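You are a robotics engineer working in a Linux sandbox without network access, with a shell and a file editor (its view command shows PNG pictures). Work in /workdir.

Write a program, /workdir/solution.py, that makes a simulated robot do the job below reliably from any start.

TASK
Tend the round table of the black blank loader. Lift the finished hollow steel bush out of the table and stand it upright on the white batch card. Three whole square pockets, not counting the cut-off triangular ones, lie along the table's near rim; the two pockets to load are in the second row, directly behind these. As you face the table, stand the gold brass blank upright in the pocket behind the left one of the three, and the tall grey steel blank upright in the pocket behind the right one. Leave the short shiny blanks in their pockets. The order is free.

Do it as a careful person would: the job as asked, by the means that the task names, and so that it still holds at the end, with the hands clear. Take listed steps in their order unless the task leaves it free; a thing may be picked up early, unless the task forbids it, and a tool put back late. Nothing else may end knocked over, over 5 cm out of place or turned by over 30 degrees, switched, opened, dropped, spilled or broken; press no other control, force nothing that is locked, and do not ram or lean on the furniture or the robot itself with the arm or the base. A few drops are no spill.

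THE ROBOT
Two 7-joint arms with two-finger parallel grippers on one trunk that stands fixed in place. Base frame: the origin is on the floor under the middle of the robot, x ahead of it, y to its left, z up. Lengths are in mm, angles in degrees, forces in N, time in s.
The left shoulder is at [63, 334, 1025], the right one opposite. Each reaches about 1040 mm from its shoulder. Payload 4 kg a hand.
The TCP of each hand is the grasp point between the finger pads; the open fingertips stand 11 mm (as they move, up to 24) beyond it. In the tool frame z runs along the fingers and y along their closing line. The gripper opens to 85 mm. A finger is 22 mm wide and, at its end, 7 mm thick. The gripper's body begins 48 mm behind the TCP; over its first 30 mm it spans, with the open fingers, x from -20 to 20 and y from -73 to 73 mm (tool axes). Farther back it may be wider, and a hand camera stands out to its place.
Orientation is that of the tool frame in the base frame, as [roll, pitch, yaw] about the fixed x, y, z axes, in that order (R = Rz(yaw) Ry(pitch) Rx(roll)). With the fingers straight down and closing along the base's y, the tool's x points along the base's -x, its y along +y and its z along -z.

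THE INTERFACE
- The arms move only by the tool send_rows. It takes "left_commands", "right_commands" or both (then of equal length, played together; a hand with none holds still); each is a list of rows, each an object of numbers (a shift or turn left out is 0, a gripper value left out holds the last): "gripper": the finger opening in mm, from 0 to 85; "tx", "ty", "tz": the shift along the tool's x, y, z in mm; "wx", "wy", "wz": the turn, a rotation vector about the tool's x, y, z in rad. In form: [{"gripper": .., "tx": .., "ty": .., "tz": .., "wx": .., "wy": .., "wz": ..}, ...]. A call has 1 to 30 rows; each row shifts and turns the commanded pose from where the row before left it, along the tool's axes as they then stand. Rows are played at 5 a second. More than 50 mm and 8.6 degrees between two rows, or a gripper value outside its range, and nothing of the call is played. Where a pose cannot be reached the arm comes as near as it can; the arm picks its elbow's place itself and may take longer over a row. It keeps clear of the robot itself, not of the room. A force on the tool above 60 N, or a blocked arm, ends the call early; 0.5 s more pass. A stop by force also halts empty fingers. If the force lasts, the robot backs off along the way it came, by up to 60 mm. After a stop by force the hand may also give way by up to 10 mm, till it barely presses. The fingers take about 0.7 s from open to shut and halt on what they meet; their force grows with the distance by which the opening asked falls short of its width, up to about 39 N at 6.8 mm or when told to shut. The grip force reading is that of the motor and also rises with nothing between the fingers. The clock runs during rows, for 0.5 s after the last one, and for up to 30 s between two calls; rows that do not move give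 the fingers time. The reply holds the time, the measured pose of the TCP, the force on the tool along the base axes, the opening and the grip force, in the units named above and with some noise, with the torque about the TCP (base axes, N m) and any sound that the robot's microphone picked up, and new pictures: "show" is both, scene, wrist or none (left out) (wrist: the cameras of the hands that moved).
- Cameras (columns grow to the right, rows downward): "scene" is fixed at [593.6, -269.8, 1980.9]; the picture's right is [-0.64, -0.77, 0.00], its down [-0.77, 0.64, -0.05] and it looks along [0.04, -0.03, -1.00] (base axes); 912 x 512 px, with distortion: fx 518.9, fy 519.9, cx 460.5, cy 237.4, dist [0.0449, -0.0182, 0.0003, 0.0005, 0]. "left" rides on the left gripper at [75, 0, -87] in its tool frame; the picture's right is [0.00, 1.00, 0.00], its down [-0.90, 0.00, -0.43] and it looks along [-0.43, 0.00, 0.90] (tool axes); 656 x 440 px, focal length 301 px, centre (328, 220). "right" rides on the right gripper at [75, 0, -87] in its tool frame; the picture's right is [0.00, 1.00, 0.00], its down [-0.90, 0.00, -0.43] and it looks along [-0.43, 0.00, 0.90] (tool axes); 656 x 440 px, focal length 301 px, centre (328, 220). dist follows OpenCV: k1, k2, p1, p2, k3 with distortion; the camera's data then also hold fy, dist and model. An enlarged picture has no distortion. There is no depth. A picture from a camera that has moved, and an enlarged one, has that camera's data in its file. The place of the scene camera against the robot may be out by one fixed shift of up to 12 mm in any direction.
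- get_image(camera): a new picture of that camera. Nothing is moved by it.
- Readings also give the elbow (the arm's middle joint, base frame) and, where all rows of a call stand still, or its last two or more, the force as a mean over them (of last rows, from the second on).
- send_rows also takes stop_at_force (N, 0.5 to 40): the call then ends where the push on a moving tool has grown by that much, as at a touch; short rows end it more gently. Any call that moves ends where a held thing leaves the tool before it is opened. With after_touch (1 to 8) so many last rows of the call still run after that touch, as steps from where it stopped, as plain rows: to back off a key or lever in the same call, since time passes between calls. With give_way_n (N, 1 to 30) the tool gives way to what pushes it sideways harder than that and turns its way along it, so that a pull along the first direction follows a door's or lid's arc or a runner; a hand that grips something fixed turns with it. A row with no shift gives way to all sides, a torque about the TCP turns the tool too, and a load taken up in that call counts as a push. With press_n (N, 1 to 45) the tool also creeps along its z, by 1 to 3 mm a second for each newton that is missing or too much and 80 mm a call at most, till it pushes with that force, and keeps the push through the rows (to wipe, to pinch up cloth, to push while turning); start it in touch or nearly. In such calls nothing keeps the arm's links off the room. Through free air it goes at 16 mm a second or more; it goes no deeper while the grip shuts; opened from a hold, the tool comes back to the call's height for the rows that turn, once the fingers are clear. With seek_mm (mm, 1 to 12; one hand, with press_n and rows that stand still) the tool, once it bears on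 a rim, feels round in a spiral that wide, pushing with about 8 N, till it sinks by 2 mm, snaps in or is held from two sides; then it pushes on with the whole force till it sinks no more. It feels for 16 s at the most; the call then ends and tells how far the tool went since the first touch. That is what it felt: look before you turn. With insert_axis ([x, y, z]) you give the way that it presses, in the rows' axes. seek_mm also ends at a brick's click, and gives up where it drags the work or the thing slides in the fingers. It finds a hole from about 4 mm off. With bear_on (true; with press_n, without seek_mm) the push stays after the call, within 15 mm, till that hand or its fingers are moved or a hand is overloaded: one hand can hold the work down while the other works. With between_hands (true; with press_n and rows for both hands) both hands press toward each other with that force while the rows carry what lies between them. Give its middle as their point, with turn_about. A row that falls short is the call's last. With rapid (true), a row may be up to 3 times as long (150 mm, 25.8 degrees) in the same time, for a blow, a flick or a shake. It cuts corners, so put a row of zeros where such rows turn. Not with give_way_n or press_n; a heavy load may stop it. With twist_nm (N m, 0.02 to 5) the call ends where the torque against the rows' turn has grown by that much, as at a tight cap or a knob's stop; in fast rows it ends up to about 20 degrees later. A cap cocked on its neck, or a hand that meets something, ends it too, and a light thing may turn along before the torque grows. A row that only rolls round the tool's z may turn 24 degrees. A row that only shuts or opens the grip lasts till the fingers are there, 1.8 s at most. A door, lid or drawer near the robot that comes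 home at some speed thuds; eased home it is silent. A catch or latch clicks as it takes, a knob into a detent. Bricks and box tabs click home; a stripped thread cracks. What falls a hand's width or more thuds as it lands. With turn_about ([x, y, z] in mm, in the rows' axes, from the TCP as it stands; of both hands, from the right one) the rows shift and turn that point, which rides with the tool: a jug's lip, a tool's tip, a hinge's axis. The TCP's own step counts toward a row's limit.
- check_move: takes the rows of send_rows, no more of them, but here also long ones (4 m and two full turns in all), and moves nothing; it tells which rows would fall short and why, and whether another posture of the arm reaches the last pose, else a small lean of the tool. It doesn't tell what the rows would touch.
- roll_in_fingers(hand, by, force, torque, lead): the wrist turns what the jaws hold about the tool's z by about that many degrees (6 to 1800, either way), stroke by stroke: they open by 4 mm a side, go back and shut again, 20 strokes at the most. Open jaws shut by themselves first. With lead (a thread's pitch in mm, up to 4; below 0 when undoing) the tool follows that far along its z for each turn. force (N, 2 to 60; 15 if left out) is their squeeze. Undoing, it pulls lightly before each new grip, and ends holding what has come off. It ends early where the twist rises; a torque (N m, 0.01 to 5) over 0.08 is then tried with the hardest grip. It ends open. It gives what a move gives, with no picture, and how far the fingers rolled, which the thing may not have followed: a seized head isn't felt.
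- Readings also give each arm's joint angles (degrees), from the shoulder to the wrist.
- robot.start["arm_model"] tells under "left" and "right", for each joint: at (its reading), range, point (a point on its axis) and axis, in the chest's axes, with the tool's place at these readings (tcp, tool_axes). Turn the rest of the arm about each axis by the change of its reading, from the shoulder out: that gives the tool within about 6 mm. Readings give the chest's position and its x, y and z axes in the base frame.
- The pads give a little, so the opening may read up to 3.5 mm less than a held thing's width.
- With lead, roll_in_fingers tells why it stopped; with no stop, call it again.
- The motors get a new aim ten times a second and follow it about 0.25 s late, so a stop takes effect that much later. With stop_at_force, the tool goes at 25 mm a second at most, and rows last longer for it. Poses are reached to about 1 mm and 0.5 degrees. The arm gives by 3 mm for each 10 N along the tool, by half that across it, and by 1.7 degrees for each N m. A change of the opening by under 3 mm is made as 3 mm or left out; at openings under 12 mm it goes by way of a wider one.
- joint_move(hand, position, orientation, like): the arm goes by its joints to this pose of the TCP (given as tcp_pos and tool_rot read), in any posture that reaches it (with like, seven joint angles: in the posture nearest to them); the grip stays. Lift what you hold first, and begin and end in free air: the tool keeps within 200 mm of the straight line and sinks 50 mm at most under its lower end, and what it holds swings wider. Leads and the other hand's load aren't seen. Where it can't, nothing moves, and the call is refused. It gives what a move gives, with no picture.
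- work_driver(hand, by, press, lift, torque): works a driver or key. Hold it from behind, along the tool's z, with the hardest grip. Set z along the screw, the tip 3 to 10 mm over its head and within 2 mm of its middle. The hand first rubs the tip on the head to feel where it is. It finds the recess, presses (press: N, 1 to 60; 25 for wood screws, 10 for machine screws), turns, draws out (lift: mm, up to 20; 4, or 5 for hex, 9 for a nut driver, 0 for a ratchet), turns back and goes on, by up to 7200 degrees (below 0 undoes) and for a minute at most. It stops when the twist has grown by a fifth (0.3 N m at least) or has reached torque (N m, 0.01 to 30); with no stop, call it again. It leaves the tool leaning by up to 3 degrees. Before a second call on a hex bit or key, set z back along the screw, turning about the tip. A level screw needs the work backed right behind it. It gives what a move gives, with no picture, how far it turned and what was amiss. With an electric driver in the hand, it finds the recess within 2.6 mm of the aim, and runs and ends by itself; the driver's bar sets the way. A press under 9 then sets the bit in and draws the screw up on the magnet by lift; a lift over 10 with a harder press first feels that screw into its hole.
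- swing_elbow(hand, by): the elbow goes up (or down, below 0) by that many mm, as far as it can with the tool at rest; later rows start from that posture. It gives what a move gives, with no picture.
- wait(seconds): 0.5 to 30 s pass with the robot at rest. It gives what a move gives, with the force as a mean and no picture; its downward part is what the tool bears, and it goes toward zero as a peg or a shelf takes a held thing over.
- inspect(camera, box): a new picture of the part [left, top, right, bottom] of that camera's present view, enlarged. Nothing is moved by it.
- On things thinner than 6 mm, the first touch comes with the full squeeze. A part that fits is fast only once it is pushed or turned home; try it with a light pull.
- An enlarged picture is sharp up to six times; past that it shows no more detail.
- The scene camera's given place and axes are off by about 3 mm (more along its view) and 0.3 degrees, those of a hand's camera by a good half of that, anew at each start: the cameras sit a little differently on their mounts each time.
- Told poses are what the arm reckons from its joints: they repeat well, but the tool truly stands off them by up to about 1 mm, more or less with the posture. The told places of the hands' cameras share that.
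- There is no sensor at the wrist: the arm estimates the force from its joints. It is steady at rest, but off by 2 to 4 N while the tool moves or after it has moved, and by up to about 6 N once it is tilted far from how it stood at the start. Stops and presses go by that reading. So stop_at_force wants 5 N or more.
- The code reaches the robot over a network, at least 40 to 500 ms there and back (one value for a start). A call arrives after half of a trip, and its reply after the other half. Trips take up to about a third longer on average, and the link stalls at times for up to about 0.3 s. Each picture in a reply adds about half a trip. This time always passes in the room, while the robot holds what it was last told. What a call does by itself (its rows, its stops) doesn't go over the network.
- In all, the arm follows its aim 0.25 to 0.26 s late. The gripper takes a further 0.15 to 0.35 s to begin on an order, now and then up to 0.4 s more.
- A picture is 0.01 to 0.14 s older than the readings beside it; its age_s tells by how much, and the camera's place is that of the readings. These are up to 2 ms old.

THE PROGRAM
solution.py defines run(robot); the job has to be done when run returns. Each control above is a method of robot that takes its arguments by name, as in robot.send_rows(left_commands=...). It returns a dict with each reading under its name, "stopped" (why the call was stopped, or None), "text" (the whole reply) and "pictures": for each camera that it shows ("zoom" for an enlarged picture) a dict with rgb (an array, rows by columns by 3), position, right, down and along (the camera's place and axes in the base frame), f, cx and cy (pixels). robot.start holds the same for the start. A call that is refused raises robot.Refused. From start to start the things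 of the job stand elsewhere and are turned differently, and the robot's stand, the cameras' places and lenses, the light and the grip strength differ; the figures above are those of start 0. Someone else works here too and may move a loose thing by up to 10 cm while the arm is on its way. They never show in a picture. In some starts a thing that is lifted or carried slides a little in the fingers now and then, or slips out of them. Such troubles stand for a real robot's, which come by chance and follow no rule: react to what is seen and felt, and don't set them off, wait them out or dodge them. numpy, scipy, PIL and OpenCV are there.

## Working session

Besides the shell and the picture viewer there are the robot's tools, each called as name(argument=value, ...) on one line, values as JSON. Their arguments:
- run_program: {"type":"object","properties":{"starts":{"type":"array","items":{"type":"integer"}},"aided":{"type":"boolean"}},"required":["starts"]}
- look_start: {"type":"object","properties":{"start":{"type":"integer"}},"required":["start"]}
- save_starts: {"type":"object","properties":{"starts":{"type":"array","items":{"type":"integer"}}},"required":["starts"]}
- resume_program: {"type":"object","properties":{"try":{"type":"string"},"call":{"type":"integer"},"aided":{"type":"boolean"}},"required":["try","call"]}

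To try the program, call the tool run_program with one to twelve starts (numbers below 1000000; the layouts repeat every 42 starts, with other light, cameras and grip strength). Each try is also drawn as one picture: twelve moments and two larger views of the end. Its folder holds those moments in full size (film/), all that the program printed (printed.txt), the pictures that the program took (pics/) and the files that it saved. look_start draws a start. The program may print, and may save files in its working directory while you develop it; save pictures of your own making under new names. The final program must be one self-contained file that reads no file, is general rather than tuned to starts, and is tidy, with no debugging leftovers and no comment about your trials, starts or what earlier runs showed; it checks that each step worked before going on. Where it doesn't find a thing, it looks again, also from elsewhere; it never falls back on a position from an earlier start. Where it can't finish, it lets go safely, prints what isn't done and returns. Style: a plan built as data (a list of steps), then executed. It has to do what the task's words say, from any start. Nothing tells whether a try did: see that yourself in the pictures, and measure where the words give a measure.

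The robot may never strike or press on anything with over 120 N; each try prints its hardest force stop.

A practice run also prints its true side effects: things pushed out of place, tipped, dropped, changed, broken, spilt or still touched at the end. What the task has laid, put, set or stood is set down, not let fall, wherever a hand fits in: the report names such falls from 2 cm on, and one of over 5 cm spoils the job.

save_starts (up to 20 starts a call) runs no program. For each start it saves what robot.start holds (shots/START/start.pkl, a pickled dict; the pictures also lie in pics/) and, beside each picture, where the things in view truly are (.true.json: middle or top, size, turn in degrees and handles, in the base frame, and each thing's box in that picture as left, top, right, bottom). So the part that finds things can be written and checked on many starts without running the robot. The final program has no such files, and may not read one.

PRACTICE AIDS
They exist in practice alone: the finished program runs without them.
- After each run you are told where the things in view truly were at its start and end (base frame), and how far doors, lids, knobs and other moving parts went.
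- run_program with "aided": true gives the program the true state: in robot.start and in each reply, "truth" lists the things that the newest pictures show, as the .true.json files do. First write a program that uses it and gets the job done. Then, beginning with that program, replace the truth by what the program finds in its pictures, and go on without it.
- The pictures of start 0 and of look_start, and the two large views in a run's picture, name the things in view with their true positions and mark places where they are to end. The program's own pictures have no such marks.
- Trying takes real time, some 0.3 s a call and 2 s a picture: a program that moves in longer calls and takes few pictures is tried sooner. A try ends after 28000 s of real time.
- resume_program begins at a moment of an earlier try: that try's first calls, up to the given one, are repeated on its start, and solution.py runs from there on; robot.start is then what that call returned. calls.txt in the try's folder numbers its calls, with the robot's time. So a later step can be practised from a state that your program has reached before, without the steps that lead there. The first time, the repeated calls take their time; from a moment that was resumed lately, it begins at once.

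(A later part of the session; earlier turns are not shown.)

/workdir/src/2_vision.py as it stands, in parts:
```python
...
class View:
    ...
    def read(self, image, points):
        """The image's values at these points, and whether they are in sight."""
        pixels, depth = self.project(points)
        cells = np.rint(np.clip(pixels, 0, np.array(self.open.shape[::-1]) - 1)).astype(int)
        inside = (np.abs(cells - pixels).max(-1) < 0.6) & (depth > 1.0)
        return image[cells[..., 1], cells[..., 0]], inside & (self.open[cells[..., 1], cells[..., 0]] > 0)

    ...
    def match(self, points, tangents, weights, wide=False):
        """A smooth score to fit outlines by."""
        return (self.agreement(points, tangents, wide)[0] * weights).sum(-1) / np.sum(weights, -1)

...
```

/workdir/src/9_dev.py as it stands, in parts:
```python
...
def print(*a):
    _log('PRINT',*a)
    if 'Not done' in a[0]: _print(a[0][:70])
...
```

run_program(starts=[0,2,4,5,6,7,8,11,12,16,18,24], aided=true)

```text
start 0: the program ran to its end; ended at 253 s after 201 calls; force stops 0; side effects: none; picture: runs/008_start0/film.png
truly, at the start (base frame, mm): turned bush middle [739.0, -265.0, 932.0], turned 0.0 degrees; batch card middle [570.0, 37.0, 821.0], turned 90.0 degrees; steel blank middle [576.0, 154.0, 850.0], turned 87.0 degrees; second loading pocket top [757.0, -452.0, 916.0], turned -180.0 degrees; brass blank middle [573.0, 232.0, 860.0], turned -13.0 degrees; first loading pocket top [757.0, -268.0, 916.0], turned -180.0 degrees
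truly, at the end (base frame, mm): turned bush middle [570.0, 27.0, 842.0], turned -1.0 degrees; batch card middle [570.0, 37.0, 821.0], turned 90.0 degrees; steel blank middle [749.0, -453.0, 945.0], turned 42.0 degrees; second loading pocket top [757.0, -452.0, 916.0], turned -180.0 degrees; brass blank middle [746.0, -272.0, 955.0], turned -30.0 degrees; first loading pocket top [757.0, -268.0, 916.0], turned -180.0 degrees

start 2: the program ran to its end; ended at 475 s after 307 calls; force stops 0; side effects: none; picture: runs/008_start2/film.png
truly, at the start (base frame, mm): turned bush middle [739.0, -265.0, 932.0], turned 0.0 degrees; batch card middle [570.0, 51.0, 821.0], turned 90.0 degrees; steel blank middle [577.0, 146.0, 850.0], turned 126.0 degrees; second loading pocket top [757.0, -452.0, 916.0], turned -180.0 degrees; brass blank middle [568.0, 267.0, 860.0], turned -140.0 degrees; first loading pocket top [757.0, -268.0, 916.0], turned -180.0 degrees
truly, at the end (base frame, mm): turned bush middle [570.0, 52.0, 842.0], turned 14.0 degrees; batch card middle [570.0, 51.0, 821.0], turned 90.0 degrees; steel blank middle [749.0, -452.0, 945.0], turned 87.0 degrees; second loading pocket top [757.0, -452.0, 916.0], turned -180.0 degrees; brass blank middle [747.0, -266.0, 955.0], turned 85.0 degrees; first loading pocket top [757.0, -268.0, 916.0], turned -180.0 degrees

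start 4: the program ran to its end; ended at 491 s after 376 calls; force stops 0; side effects: none; picture: runs/008_start4/film.png
truly, at the start (base frame, mm): turned bush middle [739.0, -265.0, 932.0], turned 0.0 degrees; batch card middle [573.0, 130.0, 821.0], turned 75.0 degrees; steel blank middle [563.0, 311.0, 850.0], turned -36.0 degrees; second loading pocket top [757.0, -452.0, 916.0], turned -180.0 degrees; brass blank middle [580.0, 406.0, 860.0], turned 85.0 degrees; first loading pocket top [757.0, -268.0, 916.0], turned -180.0 degrees
truly, at the end (base frame, mm): turned bush middle [573.0, 114.0, 842.0], turned 12.0 degrees; batch card middle [574.0, 112.0, 821.0], turned 85.0 degrees; steel blank middle [747.0, -449.0, 945.0], turned -52.0 degrees; second loading pocket top [757.0, -452.0, 916.0], turned -180.0 degrees; brass blank middle [745.0, -265.0, 955.0], turned 129.0 degrees; first loading pocket top [757.0, -268.0, 916.0], turned -180.0 degrees

start 5: the program ran to its end; ended at 446 s after 298 calls; force stops 0; side effects: none; picture: runs/008_start5/film.png
truly, at the start (base frame, mm): turned bush middle [739.0, -215.0, 932.0], turned 0.0 degrees; batch card middle [570.0, 95.0, 821.0], turned 90.0 degrees; steel blank middle [558.0, 193.0, 850.0], turned 71.0 degrees; second loading pocket top [757.0, -402.0, 916.0], turned -180.0 degrees; brass blank middle [539.0, 355.0, 860.0], turned -112.0 degrees; first loading pocket top [757.0, -218.0, 916.0], turned -180.0 degrees
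truly, at the end (base frame, mm): turned bush middle [568.0, 94.0, 842.0], turned -43.0 degrees; batch card middle [570.0, 95.0, 821.0], turned 90.0 degrees; steel blank middle [748.0, -400.0, 945.0], turned 49.0 degrees; second loading pocket top [757.0, -402.0, 916.0], turned -180.0 degrees; brass blank middle [747.0, -216.0, 955.0], turned -63.0 degrees; first loading pocket top [757.0, -218.0, 916.0], turned -180.0 degrees

start 6: the program ran to its end; ended at 448 s after 295 calls; force stops 0; side effects: none; picture: runs/008_start6/film.png
truly, at the start (base frame, mm): turned bush middle [739.0, -315.0, 932.0], turned 0.0 degrees; batch card middle [625.0, 76.0, 821.0], turned 173.0 degrees; steel blank middle [551.0, 286.0, 850.0], turned -9.0 degrees; second loading pocket top [757.0, -502.0, 916.0], turned -180.0 degrees; brass blank middle [555.0, 356.0, 860.0], turned 24.0 degrees; first loading pocket top [757.0, -318.0, 916.0], turned -180.0 degrees
truly, at the end (base frame, mm): turned bush middle [623.0, 80.0, 842.0], turned -1.0 degrees; batch card middle [625.0, 76.0, 821.0], turned 173.0 degrees; steel blank middle [750.0, -502.0, 946.0], turned 9.0 degrees; second loading pocket top [757.0, -502.0, 916.0], turned -180.0 degrees; brass blank middle [747.0, -316.0, 955.0], turned 16.0 degrees; first loading pocket top [757.0, -318.0, 916.0], turned -180.0 degrees

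start 7: the program ran to its end; ended at 335 s after 271 calls; force stops 0; side effects: none; picture: runs/008_start7/film.png
truly, at the start (base frame, mm): turned bush middle [739.0, -265.0, 932.0], turned 0.0 degrees; batch card middle [570.0, 98.0, 821.0], turned 90.0 degrees; steel blank middle [587.0, 258.0, 850.0], turned -3.0 degrees; second loading pocket top [757.0, -452.0, 916.0], turned -180.0 degrees; brass blank middle [601.0, 367.0, 860.0], turned -22.0 degrees; first loading pocket top [757.0, -268.0, 916.0], turned -180.0 degrees
truly, at the end (base frame, mm): turned bush middle [571.0, 98.0, 842.0], turned 12.0 degrees; batch card middle [570.0, 98.0, 821.0], turned 90.0 degrees; steel blank middle [749.0, -452.0, 945.0], turned -15.0 degrees; second loading pocket top [757.0, -452.0, 916.0], turned -180.0 degrees; brass blank middle [746.0, -268.0, 955.0], turned -31.0 degrees; first loading pocket top [757.0, -268.0, 916.0], turned -180.0 degrees

start 8: the program ran to its end; ended at 279 s after 213 calls; force stops 0; side effects: none; picture: runs/008_start8/film.png
truly, at the start (base frame, mm): turned bush middle [739.0, -265.0, 932.0], turned 0.0 degrees; batch card middle [566.0, 167.0, 821.0], turned -14.0 degrees; steel blank middle [570.0, 253.0, 850.0], turned 0.0 degrees; second loading pocket top [757.0, -452.0, 916.0], turned -180.0 degrees; brass blank middle [561.0, 329.0, 860.0], turned 142.0 degrees; first loading pocket top [757.0, -268.0, 916.0], turned -180.0 degrees
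truly, at the end (base frame, mm): turned bush middle [567.0, 175.0, 842.0], turned 10.0 degrees; batch card middle [566.0, 167.0, 821.0], turned -14.0 degrees; steel blank middle [749.0, -450.0, 945.0], turned -29.0 degrees; second loading pocket top [757.0, -452.0, 916.0], turned -180.0 degrees; brass blank middle [746.0, -268.0, 955.0], turned 131.0 degrees; first loading pocket top [757.0, -268.0, 916.0], turned -180.0 degrees

start 11: the program ran to its end; ended at 292 s after 185 calls; force stops 0; side effects: none; picture: runs/008_start11/film.png
truly, at the start (base frame, mm): turned bush middle [789.0, -215.0, 932.0], turned 0.0 degrees; batch card middle [672.0, 185.0, 821.0], turned 105.0 degrees; steel blank middle [630.0, 347.0, 850.0], turned 43.0 degrees; second loading pocket top [807.0, -402.0, 916.0], turned -180.0 degrees; brass blank middle [620.0, 430.0, 860.0], turned 0.0 degrees; first loading pocket top [807.0, -218.0, 916.0], turned -180.0 degrees
truly, at the end (base frame, mm): turned bush middle [671.0, 186.0, 842.0], turned 1.0 degrees; batch card middle [672.0, 185.0, 821.0], turned 105.0 degrees; steel blank middle [799.0, -400.0, 945.0], turned 11.0 degrees; second loading pocket top [807.0, -402.0, 916.0], turned -180.0 degrees; brass blank middle [797.0, -216.0, 955.0], turned -4.0 degrees; first loading pocket top [807.0, -218.0, 916.0], turned -180.0 degrees

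start 12: the program ran to its end; ended at 354 s after 234 calls; force stops 0; side effects: none; picture: runs/008_start12/film.png
truly, at the start (base frame, mm): turned bush middle [739.0, -265.0, 932.0], turned 0.0 degrees; batch card middle [560.0, 151.0, 821.0], turned -2.0 degrees; steel blank middle [583.0, 275.0, 850.0], turned -36.0 degrees; second loading pocket top [757.0, -452.0, 916.0], turned -180.0 degrees; brass blank middle [568.0, 430.0, 860.0], turned -75.0 degrees; first loading pocket top [757.0, -268.0, 916.0], turned -180.0 degrees
truly, at the end (base frame, mm): turned bush middle [562.0, 150.0, 842.0], turned 8.0 degrees; batch card middle [560.0, 151.0, 821.0], turned -2.0 degrees; steel blank middle [750.0, -451.0, 945.0], turned -37.0 degrees; second loading pocket top [757.0, -452.0, 916.0], turned -180.0 degrees; brass blank middle [746.0, -271.0, 955.0], turned -85.0 degrees; first loading pocket top [757.0, -268.0, 916.0], turned -180.0 degrees

start 16: the program ran to its end; ended at 490 s after 292 calls; force stops 0; side effects: none; picture: runs/008_start16/film.png
truly, at the start (base frame, mm): turned bush middle [789.0, -215.0, 932.0], turned 0.0 degrees; batch card middle [652.0, 175.0, 821.0], turned 6.0 degrees; steel blank middle [645.0, 367.0, 850.0], turned 90.0 degrees; second loading pocket top [807.0, -402.0, 916.0], turned -180.0 degrees; brass blank middle [638.0, 434.0, 860.0], turned -62.0 degrees; first loading pocket top [807.0, -218.0, 916.0], turned -180.0 degrees
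truly, at the end (base frame, mm): turned bush middle [651.0, 177.0, 842.0], turned -35.0 degrees; batch card middle [652.0, 175.0, 821.0], turned 6.0 degrees; steel blank middle [798.0, -403.0, 945.0], turned 67.0 degrees; second loading pocket top [807.0, -402.0, 916.0], turned -180.0 degrees; brass blank middle [795.0, -218.0, 955.0], turned -79.0 degrees; first loading pocket top [807.0, -218.0, 916.0], turned -180.0 degrees

start 18: the program ran to its end; ended at 284 s after 221 calls; force stops 0; side effects: none; picture: runs/008_start18/film.png
truly, at the start (base frame, mm): turned bush middle [739.0, -165.0, 932.0], turned 0.0 degrees; batch card middle [597.0, 230.0, 821.0], turned 38.0 degrees; steel blank middle [563.0, 355.0, 850.0], turned 9.0 degrees; second loading pocket top [757.0, -352.0, 916.0], turned -180.0 degrees; brass blank middle [582.0, 468.0, 860.0], turned 119.0 degrees; first loading pocket top [757.0, -168.0, 916.0], turned -180.0 degrees
truly, at the end (base frame, mm): turned bush middle [600.0, 231.0, 842.0], turned 41.0 degrees; batch card middle [597.0, 230.0, 821.0], turned 38.0 degrees; steel blank middle [748.0, -352.0, 945.0], turned -62.0 degrees; second loading pocket top [757.0, -352.0, 916.0], turned -180.0 degrees; brass blank middle [745.0, -166.0, 955.0], turned 112.0 degrees; first loading pocket top [757.0, -168.0, 916.0], turned -180.0 degrees

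start 24: the program ran to its end; ended at 400 s after 291 calls; force stops 0; side effects: none; picture: runs/008_start24/film.png
truly, at the start (base frame, mm): turned bush middle [739.0, -265.0, 932.0], turned 0.0 degrees; batch card middle [574.0, 139.0, 821.0], turned 34.0 degrees; steel blank middle [570.0, 241.0, 850.0], turned 0.0 degrees; second loading pocket top [757.0, -452.0, 916.0], turned -180.0 degrees; brass blank middle [555.0, 304.0, 860.0], turned -107.0 degrees; first loading pocket top [757.0, -268.0, 916.0], turned -180.0 degrees
truly, at the end (base frame, mm): turned bush middle [575.0, 134.0, 842.0], turned 10.0 degrees; batch card middle [574.0, 139.0, 821.0], turned 34.0 degrees; steel blank middle [748.0, -453.0, 945.0], turned -63.0 degrees; second loading pocket top [757.0, -452.0, 916.0], turned -180.0 degrees; brass blank middle [747.0, -271.0, 955.0], turned -107.0 degrees; first loading pocket top [757.0, -268.0, 916.0], turned -180.0 degrees
```

```bash
cd /workdir; cat > lg.py <<'E'
import sys,re,numpy as np
def nums(s): return np.array([float(x) for x in s.split()])
for d in sys.argv[1:]:
    L=open(d+'/log.txt').read().split('\n'); print('==',d); prev=''; Q=[]; sw=0; minp=[]; 
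    for k,l in enumerate(L):
        t=l[:7]
        m=re.search(r'#(\d+) (\w) (\w+) (\d+) (\[.*?\]) (az \S+ ln \S+) g (\S+) F (\[.*?\]) q \[(.*?)\]',l)
        if m:
            prev=l; pm=m; Q.append(nums(m.group(9))) if int(m.group(1))>4 else 0; sw+=m.group(3)=='swin'
            z=nums(m.group(5)[1:-1]); F=nums(m.group(8)[1:-1])
            if ('STOP' in l and 'force on the tool changed' not in l) or np.linalg.norm(F)>14: print(t,'#'+m.group(1),m.group(5),m.group(6),'F',m.group(8),l[l.find('STOP'):][:40] if 'STOP' in l else '')
        elif 'find_held' in l and 'HELDERR' in prev:
            h=re.search(r'pic (\d+) (\S+) d \[(.*)\] ang (\S+)',l)
            if np.linalg.norm(nums(h.group(3)))>5 or float(h.group(4))>3 or float(h.group(2))<.55: print(t,'held',h.group(0),'#'+pm.group(1),'at',pm.group(5),prev[prev.find('HELDERR')+8:].strip()[:36])
        elif 'plan_tr' in l:
            if 'None' not in l: print(t,re.sub(r' +',' ',l[l.find('pic'):l.find('tcp')]))
        elif re.search('PRINT|MOVED|CRASH|FORCED',l) or not re.match(r' *\d',l) and l: print(l[:150])
    Q=np.array(Q); print('   swings',sw,'qmin',Q.min(0),'qmax',Q.max(0)); print('  ',' '.join(re.sub(r' +',' ',l[11:]) for l in L if ' END ' in l))
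E
python lg.py runs/008_* | cut -c1-170
```

```text
== runs/008_start0
  38.0  pic 3 right [-182.4 514.3 -96. ]->[ 0. -92. 0.] cost 11.3 lean 56 
  52.3 MOVED steel blank [-181.  514.  -66.] [-156.  508.  -66.] 0 86.0
  53.1 MOVED steel blank [-156.  508.  -66.] [-120.  500.  -66.] 0 85.0
  55.9  pic 4 right [-120.5 502.4 -96. ]->[ 0. -92. 0.] cost 12.1 lean 56 
 111.6  pic 32 right [-14.1 94.2 -3.8]->[-203. -50. -96.] cost 12.8 lean 56 
 147.8  pic 46 right [-184.6 592.3 -96. ]->[ 0. 92. 0.] cost 8.3 lean 63 
 200.5  pic 70 right [-203.2 -50.2 -96. ]->[-187.2 389.5 -94. ] cost 11.0 lean 56 
 212.2  held pic 75 0.96 d [ 0.3 -0.1 -9.9] ang 0.0 #171 at [-209.1  -53.7  -56.1] [-3.3 -0.5 -9.4] tilt 0/0
   swings 2 qmin [ -39.  -40.  -25.   76. -160.  -73. -176.] qmax [ 72.  53.  35. 141.  99. 102. 165.]
   steel blank [ -0.2 -93. 30.1] 15 brass blank [-0.5 88. 40.5] 15 bush [ 0. -10. 21.] 0
== runs/008_start11
  40.9  pic 3 right [-178.2 655.6 -96. ]->[ 0. -92. 0.] cost 10.4 lean 63 
  58.2 MOVED steel blank [-177.  657.  -66.] [-136.  634.  -66.] 0 41.0
  60.5 MOVED steel blank [-136.  634.  -66.] [-109.  620.  -66.] 0 41.0
  62.6  pic 4 right [-110.3 618. -96. ]->[ 0. -92. 0.] cost 11.8 lean 63 
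 120.5  pic 27 right [-12.3 94.7 -3.3]->[-203. -50. -96.] cost 9.0 lean 56 
 160.6  pic 41 right [-188.4 740.6 -96. ]->[ 0. 92. 0.] cost 16.6 lean 63 
 231.0  pic 62 right [-203. -48.7 -96. ]->[-136.2 493.4 -94. ] cost 7.2 lean 63 
   swings 4 qmin [ -48.  -36.  -21.   47. -157.  -77.  -74.] qmax [ 80.  79.  58. 137.  85.  51. 160.]
   steel blank [ -0.2 -90. 30.1] 15 brass blank [ 0.4 94. 40.3] 15 bush [-1. 1. 21.] 0
== runs/008_start12
  41.8  pic 3 right [-178.6 634.3 -96. ]->[ 0. -92. 0.] cost 12.1 lean 63 
  90.9  held pic 17 0.90 d [ 16.   -0.2 -14.4] ang 0.5 #47 at [-207.1  241.1  -38.5] [ 12.3   0.4 -15.9] tilt 0/0
 102.8  pic 21 right [-200.4 247.7 -96. ]->[ 0. -92. 0.] cost 12.1 lean 56 
 108.2 PRINT steel blank to the right pocket: the right arm did not get where it was sent
 108.2  pic 21 right [-200.4 247.7 -96. ]->[ 0. -92. 0.] cost 12.1 lean 56 
 169.2  pic 36 right [-13.1 94.4 -3.5]->[-203. -50. -96.] cost 12.7 lean 56 
 201.1  held pic 48 0.94 d [ 2.3 -0.2 -9.7] ang 0.0 #122 at [-208.5  -53.4  -43. ] [-1.7 -0.3 -9.5] tilt 0/0
 211.4  pic 52 right [-189.3 791.3 -96. ]->[ 0. 92. 0.] cost 13.0 lean 63 
 299.5  pic 76 right [-202.6 -51.2 -96. ]->[-195.9 513.6 -94. ] cost 9.9 lean 56 
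   swings 17 qmin [-156.  -28. -120.   58.  -81.  -60. -163.] qmax [ 62.  87.  34. 145. 175.  78. 101.]
   steel blank [ 0.7 -91. 29.8] 15 brass blank [-0.5 89. 40.5] 15 bush [ 2. -1. 21.] 0
== runs/008_start16
  40.5  pic 3 right [-163.9 674. -96. ]->[ 0. -92. 0.] cost 12.7 lean 63 
  72.8  held pic 8 0.81 d [ 0.7 -0.3  7.1] ang 0.2 #28 at [-172.2  668.1  -48.6] [-1.3  0.2 -0.7] tilt 0/0
  75.2  held pic 9 0.82 d [-0.5  0.2 -7.9] ang 0.2 #30 at [-171.7  668.5  -41. ] [-2.  -0.1 -7.5] tilt 0/0
  88.3  pic 13 right [-205.3 647.5 -96. ]->[ 0. -92. 0.] cost 9.5 lean 63 
 100.7  held pic 18 0.95 d [ -1.5  -0.2 -16.9] ang 1.0 #48 at [-212.8  642.7  -38.3] [ -3.   -0.2 -16. ] tilt 0/0
 115.2  pic 22 right [-203.1 647.7 -96. ]->[ 0. -92. 0.] cost 9.5 lean 63 
 162.1  held pic 39 0.96 d [  6.5  -0.3 -17.1] ang 0.5 #91 at [-211.   -74.6  -37.6] [  5.2   0.2 -16.8] tilt 0/0
 175.6  pic 43 right [-204.4 -76.4 -96. ]->[ 0. -92. 0.] cost 5.9 lean 56 
 212.9  pic 55 right [-14.4 93.4 -3.9]->[-203. -50. -96.] cost 8.9 lean 56 
 241.3  #144 [-210.1   87.9   19.1] az 35 ln 56 F [-1.5  0.   1.8] STOP  the held thing left the tool; the 
 245.7 PRINT bush to the ledge: the bush slipped out of the fingers
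 263.8  pic 65 right [-191. 100. -96.]->[-203. -50. -96.] cost 7.2 lean 56 
 276.6 MOVED turned bush [-191.  100.  -76.] [-164.  172.  -76.] 0 -20.0
 278.2 MOVED turned bush [-164.  172.  -76.] [-159.  186.  -76.] 0 -19.0
 280.8  pic 66 right [-161.3 183.9 -96. ]->[-203. -50. -96.] cost 7.7 lean 56 
 309.9  pic 76 right [-169.8 739.5 -96. ]->[ 0. 92. 0.] cost 20.6 lean 63 
 415.9  pic 109 right [-205.6 -49.9 -96. ]->[-156.1 487.8 -94. ] cost 7.1 lean 63 
 441.8  held pic 117 0.93 d [-12.1   0.2 -10.7] ang 0.2 #267 at [-209.7  243.3  -57. ] [-14.    0.2 -10.3] tilt 0/0
   swings 4 qmin [ -55.  -37.  -22.   47. -154.  -81. -130.] qmax [ 77.  76.  48. 136. 135.  51. 156.]
   steel blank [ -1.2 -93. 30.3] 15 brass blank [-1.5 92. 40.8] 15 bush [-1. 2. 21.] 0
== runs/008_start18
  35.7  pic 3 right [-188.9 614.9 -96. ]->[ 0. -92. 0.] cost 12.5 lean 63 
 101.3  pic 26 right [-12.3 95.1 -3.3]->[-203. -50. -96.] cost 12.3 lean 56 
 137.7  pic 40 right [-172.1 726.3 -96. ]->[ 0. 92. 0.] cost 21.9 lean 63 
 154.6  #109 [-177.5  717.5  -54.6] az 65 ln 62 F [-0.2 -1.  -2.1] STOP  the arm was blocked; the commanded
 159.9  #115 [-182.8  711.9  -54.2] az 65 ln 62 F [ 0.2 -1.3 -4.4] STOP  the arm was blocked; the commanded
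 177.0  pic 57 right [-202.8 724.7 -96. ]->[ 0. 92. 0.] cost 15.3 lean 63 
 226.2  pic 80 right [-203.5 -49.5 -96. ]->[-155. 489.6 -94. ] cost 10.9 lean 63 
   swings 2 qmin [ -14.  -37.  -36.   46. -166.  -69.  -34.] qmax [ 78.  75.  39. 134.  62.  50. 171.]
   steel blank [ -1.2 -92. 30.3] 15 brass blank [-1.5 94. 40.8] 15 bush [ 3. 1. 21.] 0
== runs/008_start2
  35.4  pic 3 right [-183.2 503.4 -96. ]->[ 0. -92. 0.] cost 11.5 lean 56 
 104.4  pic 29 right [-12.5 94.8 -3.3]->[-203. -50. -96.] cost 13.0 lean 56 
 139.2  pic 43 right [-189.5 626.4 -96. ]->[ 0. 92. 0.] cost 8.4 lean 63 
 180.9  #141 [-179.1   88.6   42.2] az 43 ln 68 F [-0.1  1.6 -2.9] STOP  the held thing left the tool; the 
 183.3 MOVED brass blank [-184.   44.  -78.] [-204.   47.  -81.] 90 16.0
 184.9 PRINT brass blank to the left pocket: the brass blank slipped out of the fingers
 218.7 PRINT brass blank to the left pocket: no hand has a clear way with the brass blank
 252.8 PRINT brass blank to the left pocket: no hand has a clear way with the brass blank
 280.8 PRINT brass blank to the left pocket: no hand has a clear way with the brass blank
 307.0 PRINT brass blank to the left pocket: no hand has a clear way with the brass blank
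 336.5  pic 82 right [-200.2 6.5 -81. ]->[-203. 50. -96.] cost 18.7 lean 45 
 374.2  pic 92 right [-202.7 51.2 -96. ]->[ 0. 92. 0.] cost 9.6 lean 56 
 417.6  pic 105 right [-202.3 -49.5 -96. ]->[-187.6 410.9 -94. ] cost 10.6 lean 56 
 433.1  held pic 111 0.98 d [-8.7  0.1 -9.5] ang 0.0 #281 at [-207.4   44.   -55.9] [-7.8  0.7 -9.6] tilt 0/0
   swings 5 qmin [ -72.  -41.  -59.   94. -162.  -65. -120.] qmax [135.  56. 171. 140. 126.  70. 167.]
   steel blank [ -0.2 -92. 30.1] 15 brass blank [ 0.4 94. 40.3] 165 bush [ 0. 1. 21.] 0
== runs/008_start24
  36.9  pic 3 right [-185.2 600.5 -96. ]->[ 0. -92. 0.] cost 12.6 lean 56 
  52.7 MOVED steel blank [-187.  601.  -66.] [-128.  608.  -66.] 0 -5.0
  54.2 MOVED steel blank [-128.  608.  -66.] [-123.  608.  -66.] 0 -5.0
  55.9  pic 4 right [-122.2 610.2 -96. ]->[ 0. -92. 0.] cost 12.5 lean 63 
  87.7  held pic 22 0.92 d [ 15.3   0.3 -17.6] ang 0.7 #57 at [-205.6  300.9  -36.8] [ 13.7   0.1 -17.7] tilt 0/1
  89.3  held pic 23 0.92 d [ -0.4  -1.  -12.4] ang 0.0 #59 at [-204.6  300.   -24.1] [ -2.    0.1 -12.8] tilt 0/0
  93.3  #63 [-214.3  231.3  -12.5] az 60 ln 64 F [-0.6 -2.   1.9] STOP  the held thing left the tool; the 
  96.8 PRINT steel blank to the right pocket: the steel blank slipped out of the fingers
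 112.2  pic 26 right [-204.4 281.7 -96. ]->[ 0. -92. 0.] cost 12.1 lean 56 
 142.3  held pic 34 0.98 d [-11.7   0.4 -15.9] ang 0.2 #92 at [-207.    -9.2  -36.4] [-14.   -0.1 -16. ] tilt 0/0
 142.3 PRINT steel blank to the right pocket: there is no clear way on with the steel blank
 166.4  pic 35 right [-212.6 -4.1 -96. ]->[ 0. -92. 0.] cost 10.0 lean 56 
 206.3  pic 47 right [-12.7 95.2 -3.4]->[-203. -50. -96.] cost 12.9 lean 56 
 240.9  pic 61 right [-200.8 666.5 -96. ]->[ 0. 92. 0.] cost 8.4 lean 63 
 258.8  held pic 66 0.84 d [ -1.9   0.2 -14.2] ang 0.5 #173 at [-206.   661.7  -38.7] [ -3.1  -0.7 -15.6] tilt 0/0
 270.8  pic 70 right [-202.7 674.5 -96. ]->[ 0. 92. 0.] cost 8.5 lean 63 
 282.9  held pic 76 0.93 d [ 16.1  -0.3 -17.8] ang 1.0 #194 at [-205.9  573.5  -37.2] [ 14.7  -0.5 -17.3] tilt 0/1
 292.7  pic 80 right [-202.3 599.4 -96. ]->[ 0. 92. 0.] cost 8.3 lean 63 
 340.1  pic 102 right [-202.1 -50.3 -96. ]->[-181.2 497.5 -94. ] cost 10.0 lean 56 
 359.2  held pic 110 0.95 d [-16.8   0.2  -9.3] ang 0.5 #265 at [-207.3  243.4  -55.6] [-18.3  -0.1  -9.9] tilt 0/0
   swings 3 qmin [ -59.  -38.  -35.   87. -163.  -61. -127.] qmax [ 64.  58.  35. 141. 133.  51. 167.]
   steel blank [ -1.2 -93. 30.3] 15 brass blank [ 0.4 89. 40.3] 15 bush [ 1. -5. 21.] 0
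== runs/008_start4
  36.8  pic 3 right [-195.6 668.6 -96. ]->[ 0. -92. 0.] cost 12.6 lean 63 
  54.6 MOVED steel blank [-194.  671.  -66.] [-194.  609.  -66.] 0 -32.0
  56.0 MOVED steel blank [-194.  609.  -66.] [-194.  601.  -66.] 0 -32.0
  57.5 PRINT steel blank to the right pocket: the steel blank is not where it was
  85.7  pic 6 right [-195.3 597.6 -96. ]->[ 0. -92. 0.] cost 12.1 lean 56 
 113.6 MOVED batch card [-184.  490.  -95.] [-183.  472.  -91.] 4 85.0
 113.6  held pic 14 0.75 d [ -0.    0.5 -19.4] ang 0.0 #55 at [-208.5  536.8  -35.2] [ -3.4  -1.5 -16.3] tilt 4/0
 129.2  pic 22 right [-205.8 600.4 -96. ]->[ 0. -92. 0.] cost 12.0 lean 56 
 144.4  held pic 29 0.79 d [ -0.8   0.3 -16.7] ang 1.2 #86 at [-208.   556.5  -36.3] [ -1.9  -0.5 -16.2] tilt 0/1
 158.3  pic 35 right [-205.2 600.5 -96. ]->[ 0. -92. 0.] cost 12.0 lean 56 
 194.8  held pic 54 0.83 d [ 14.5  -0.4 -14.1] ang 0.0 #138 at [-210.     2.9  -37.9] [ 13.3  -0.4 -14.6] tilt 0/0
 204.2  pic 58 right [-205.3 26.3 -96. ]->[ 0. -92. 0.] cost 11.2 lean 56 
 227.7  held pic 70 0.90 d [ -7.5  -0.6 -15.6] ang 0.0 #171 at [-23.3 -92.7  56.1] [ -8.2  -0.  -16.5] tilt 15/15 STOP 
 234.9  pic 72 right [-13.4 93.1 -3.6]->[-203. -50. -96.] cost 13.0 lean 56 
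 248.4  #190 [-24.8  88.4  66.9] az 31 ln 69 F [-3.7  2.8 -1.5] STOP  the held thing left the tool; the 
 252.4 PRINT bush to the ledge: the bush slipped out of the fingers
 269.7  pic 79 right [-9.1 93.5 -2.4]->[-203. -50. -96.] cost 12.8 lean 56 
 310.4  pic 93 right [-181. 761.7 -96. ]->[ 0. 92. 0.] cost 11.3 lean 63 
 347.3  held pic 110 0.85 d [ 15.1   0.  -14.5] ang 0.0 #268 at [-208.4  284.6  -38.6] [ 13.9  -0.3 -15.7] tilt 0/0
 350.5  #272 [-215.1  229.7  -26.4] az 60 ln 63 F [-2.6  2.9 -2.3] STOP  the held thing left the tool; the 
 353.7 PRINT brass blank to the left pocket: the brass blank slipped out of the fingers
 368.2  pic 113 right [-201.8 288.8 -96. ]->[ 0. 92. 0.] cost 9.0 lean 56 
 394.8  held pic 120 0.84 d [ -8.   -0.  -15.1] ang 0.7 #299 at [-210.    96.   -37.2] [ -9.1   0.1 -15.3] tilt 0/0
 404.8  pic 124 right [-203.6 101.8 -96. ]->[ 0. 92. 0.] cost 8.6 lean 56 
 432.1  pic 136 right [-203.2 -45.7 -96. ]->[-184.2 472. -94. ] cost 10.2 lean 56 
 448.4  held pic 143 0.96 d [-14.1   0.1  -9.9] ang 0.2 #348 at [-207.7  142.8  -55.3] [-15.2  -0.9 -10.2] tilt 0/0
   swings 5 qmin [ -73.  -39.  -51.   62. -164.  -65. -124.] qmax [ 69.  67.  35. 143. 131.  51. 169.]
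   steel blank [ -2.2 -89. 30.6] 15 brass blank [-1.5 95. 40.8] 15 bush [-1. 2. 21.] 0
== runs/008_start5
  39.4  pic 3 right [-199.4 499.4 -96. ]->[ 0. -92. 0.] cost 11.4 lean 56 
  54.4 MOVED steel blank [-199.  503.  -66.] [-143.  532.  -66.] 0 73.0
  58.0  pic 4 right [-144.6 531.8 -96. ]->[ 0. -92. 0.] cost 12.0 lean 56 
  73.2  held pic 10 0.89 d [ 12.9  -0.2 -19. ] ang 0.8 #32 at [-190.5  488.9  -34.2] [ 11.8  -0.9 -18.4] tilt 0/1
  85.9  pic 14 right [-205.4 500.7 -96. ]->[ 0. -92. 0.] cost 11.4 lean 56 
 148.9  pic 40 right [-13.7 93.9 -3.7]->[-203. -50. -96.] cost 13.1 lean 56 
 189.9  pic 54 right [-220.4 662.2 -96. ]->[ 0. 92. 0.] cost 8.4 lean 63 
 239.9  pic 72 right [-205.4 500.7 -96. ]->[ 0. 92. 0.] cost 7.6 lean 56 
 252.2  held pic 77 0.80 d [ -0.7   0.2 -13.6] ang 0.5 #173 at [-209.9  496.3  -38.3] [ -1.8  -0.7 -14.2] tilt 0/0
 265.3  pic 81 right [-203.6 500.2 -96. ]->[ 0. 92. 0.] cost 7.6 lean 56 
 290.6  held pic 92 0.79 d [ 1.2  0.1 -5.4] ang 0.5 #204 at [-207.1  379.8  -39.6] [-0.1 -1.1 -2.9] tilt 0/0
 306.2  held pic 98 0.89 d [ 15.3  -0.2 -18.2] ang 0.0 #217 at [-207.4  125.   -31.9] [ 13.6  -1.2 -15.2] tilt 0/0
 318.4  pic 102 right [-205.7 149.5 -96. ]->[ 0. 92. 0.] cost 7.6 lean 56 
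 324.1 PRINT brass blank to the left pocket: the right arm did not get where it was sent
 324.1  pic 102 right [-205.7 149.5 -96. ]->[ 0. 92. 0.] cost 7.6 lean 56 
 382.4  pic 115 right [-201.2 -46.4 -96. ]->[-190.2 401.9 -94. ] cost 10.5 lean 56 
   swings 3 qmin [-152.  -39. -157.   81. -163.  -62.  -34.] qmax [ 70.  59.  35. 145. 102.  51. 167.]
   steel blank [ -1.2 -90. 30.3] 15 brass blank [ 0.4 94. 40.3] 15 bush [-2. -1. 21.] 0
== runs/008_start6
  39.2  pic 3 right [-200.7 695.8 -96. ]->[ 0. -92. 0.] cost 11.8 lean 63 
  76.1  held pic 9 0.90 d [ 10.8  -0.2 -18.7] ang 0.7 #34 at [-206.9  593.2  -35.5] [ 12.7   0.9 -19. ] tilt 0/1
  80.3  held pic 11 0.84 d [ -0.3   0.4 -13.5] ang 0.0 #38 at [-213.5  586.   -22.2] [  1.8   1.4 -13.6] tilt 0/0
  91.8  pic 15 right [-204. 601.9 -96. ]->[ 0. -92. 0.] cost 11.2 lean 56 
 103.6  held pic 20 0.92 d [ -1.6  -0.4 -14.3] ang 0.5 #57 at [-207.7  598.4  -39.3] [  0.6   0.5 -13.2] tilt 0/0
 114.4  pic 24 right [-203.5 603.7 -96. ]->[ 0. -92. 0.] cost 11.2 lean 56 
 147.9  held pic 39 0.91 d [-0.4  0.3 -9.7] ang 0.0 #97 at [-207.6  143.1  -33.8] [ 1.5  0.3 -9.9] tilt 0/0
 158.6  pic 43 right [-204. 151.6 -96. ]->[ 0. -92. 0.] cost 12.6 lean 56 
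 163.8 PRINT steel blank to the right pocket: the right arm did not get where it was sent
 163.8  pic 43 right [-204. 151.6 -96. ]->[ 0. -92. 0.] cost 12.6 lean 56 
 216.2  pic 57 right [-12. 96.2 -3.2]->[-203. -50. -96.] cost 12.8 lean 56 
 249.3  held pic 69 0.95 d [ 2.2 -0.3 -9.5] ang 0.0 #168 at [-208.5  -52.1  -42.6] [ 3.4  0.  -9.9] tilt 0/0
 259.4  pic 73 right [-200.2 767.8 -96. ]->[ 0. 92. 0.] cost 9.6 lean 63 
 267.9 PRINT brass blank to the left pocket: the right arm did not get where it was sent
 267.9  pic 73 right [-200.2 767.8 -96. ]->[ 0. 92. 0.] cost 9.6 lean 63 
 317.1  held pic 79 0.78 d [ 11.5   0.3 -18.5] ang 0.7 #199 at [-204.8  665.6  -36.1] [ 12.9   0.7 -18.3] tilt 0/0
 328.2  pic 83 right [-203.9 676.7 -96. ]->[ 0. 92. 0.] cost 8.8 lean 63 
 384.3  pic 106 right [-203.1 -47. -96. ]->[-132.5 487.8 -94. ] cost 10.8 lean 56 
   swings 7 qmin [-176.  -35. -166.   79. -163.  -58. -165.] qmax [ 53.  74.  34. 145. 174.  50. 167.]
   steel blank [ 1. -92. 30.8] 15 brass blank [ 0.4 94. 40.3] 15 bush [-2. 4. 21.] 0
== runs/008_start7
  36.8  pic 3 right [-169.2 617.9 -96. ]->[ 0. -92. 0.] cost 12.4 lean 63 
  54.9 MOVED steel blank [-170.  618.  -66.] [-101.  627.  -66.] 0 -1.0
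  57.8  pic 4 right [-101.3 624.6 -96. ]->[ 0. -92. 0.] cost 13.1 lean 63 
  87.3  held pic 21 0.93 d [ -2.5   0.3 -15.3] ang 0.2 #57 at [-207.2  262.1  -38.7] [ -1.6   0.  -15.6] tilt 0/0
  98.3  pic 25 right [-201.1 248.6 -96. ]->[ 0. -92. 0.] cost 12.4 lean 56 
 102.9 PRINT steel blank to the right pocket: the right arm did not get where it was sent
 102.9  pic 25 right [-201.1 248.6 -96. ]->[ 0. -92. 0.] cost 12.4 lean 56 
 158.7  pic 40 right [-13.5 93.5 -3.6]->[-203. -50. -96.] cost 13.0 lean 56 
 193.3  pic 54 right [-155.1 721. -96. ]->[ 0. 92. 0.] cost 10.2 lean 63 
 215.4  held pic 61 0.91 d [ 12.6  -0.2 -16.4] ang 0.7 #152 at [-208.4  538.7  -37.6] [ 13.3  -0.1 -16.9] tilt 0/1
 225.1  pic 65 right [-203.2 547.3 -96. ]->[ 0. 92. 0.] cost 8.1 lean 56 
 234.9  held pic 70 0.82 d [ -0.6   0.2 -14.6] ang 0.2 #171 at [-209.1  539.5  -38.3] [ -0.1   0.3 -14.2] tilt 0/0
 245.7  pic 74 right [-202.4 548. -96. ]->[ 0. 92. 0.] cost 8.1 lean 56 
 288.6  pic 97 right [-203.2 -52. -96. ]->[-185.8 457. -94. ] cost 10.2 lean 56 
   swings 4 qmin [-156.  -29. -121.   70.  -81.  -60.  -35.] qmax [ 63.  68.  35. 145. 107.  63. 100.]
   steel blank [ -0.2 -92. 30.1] 15 brass blank [-0.5 92. 40.5] 15 bush [ 1. 0. 21.] 0
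== runs/008_start8
  38.0  pic 3 right [-189.5 611.6 -96. ]->[ 0. -92. 0.] cost 12.1 lean 63 
  54.0 MOVED steel blank [-187.  613.  -66.] [-127.  611.  -66.] 0 5.0
  58.9  pic 4 right [-127.9 612.5 -96. ]->[ 0. -92. 0.] cost 12.4 lean 63 
  94.5  held pic 22 0.89 d [ 16.2   0.4 -15.9] ang 0.0 #59 at [-207.9  -35.8  -38.4] [ 13.5   1.1 -16. ] tilt 0/0
 104.0  pic 26 right [-204.2 -23.1 -96. ]->[ 0. -92. 0.] cost 9.5 lean 56 
 135.3  pic 40 right [-12.8 95.3 -3.4]->[-203. -50. -96.] cost 12.9 lean 56 
 170.6  pic 54 right [-195.9 690.7 -96. ]->[ 0. 92. 0.] cost 8.7 lean 63 
 223.9  pic 76 right [-204.9 -48.5 -96. ]->[-189.5 535. -94. ] cost 10.1 lean 56 
   swings 4 qmin [ -61.  -36.  -35.   78. -160.  -58.  -34.] qmax [ 95.  59.  84. 142. 106. 103. 172.]
   steel blank [ -0.2 -90. 30.1] 15 brass blank [-0.5 92. 40.5] 15 bush [ 1. 8. 21.] 0
```

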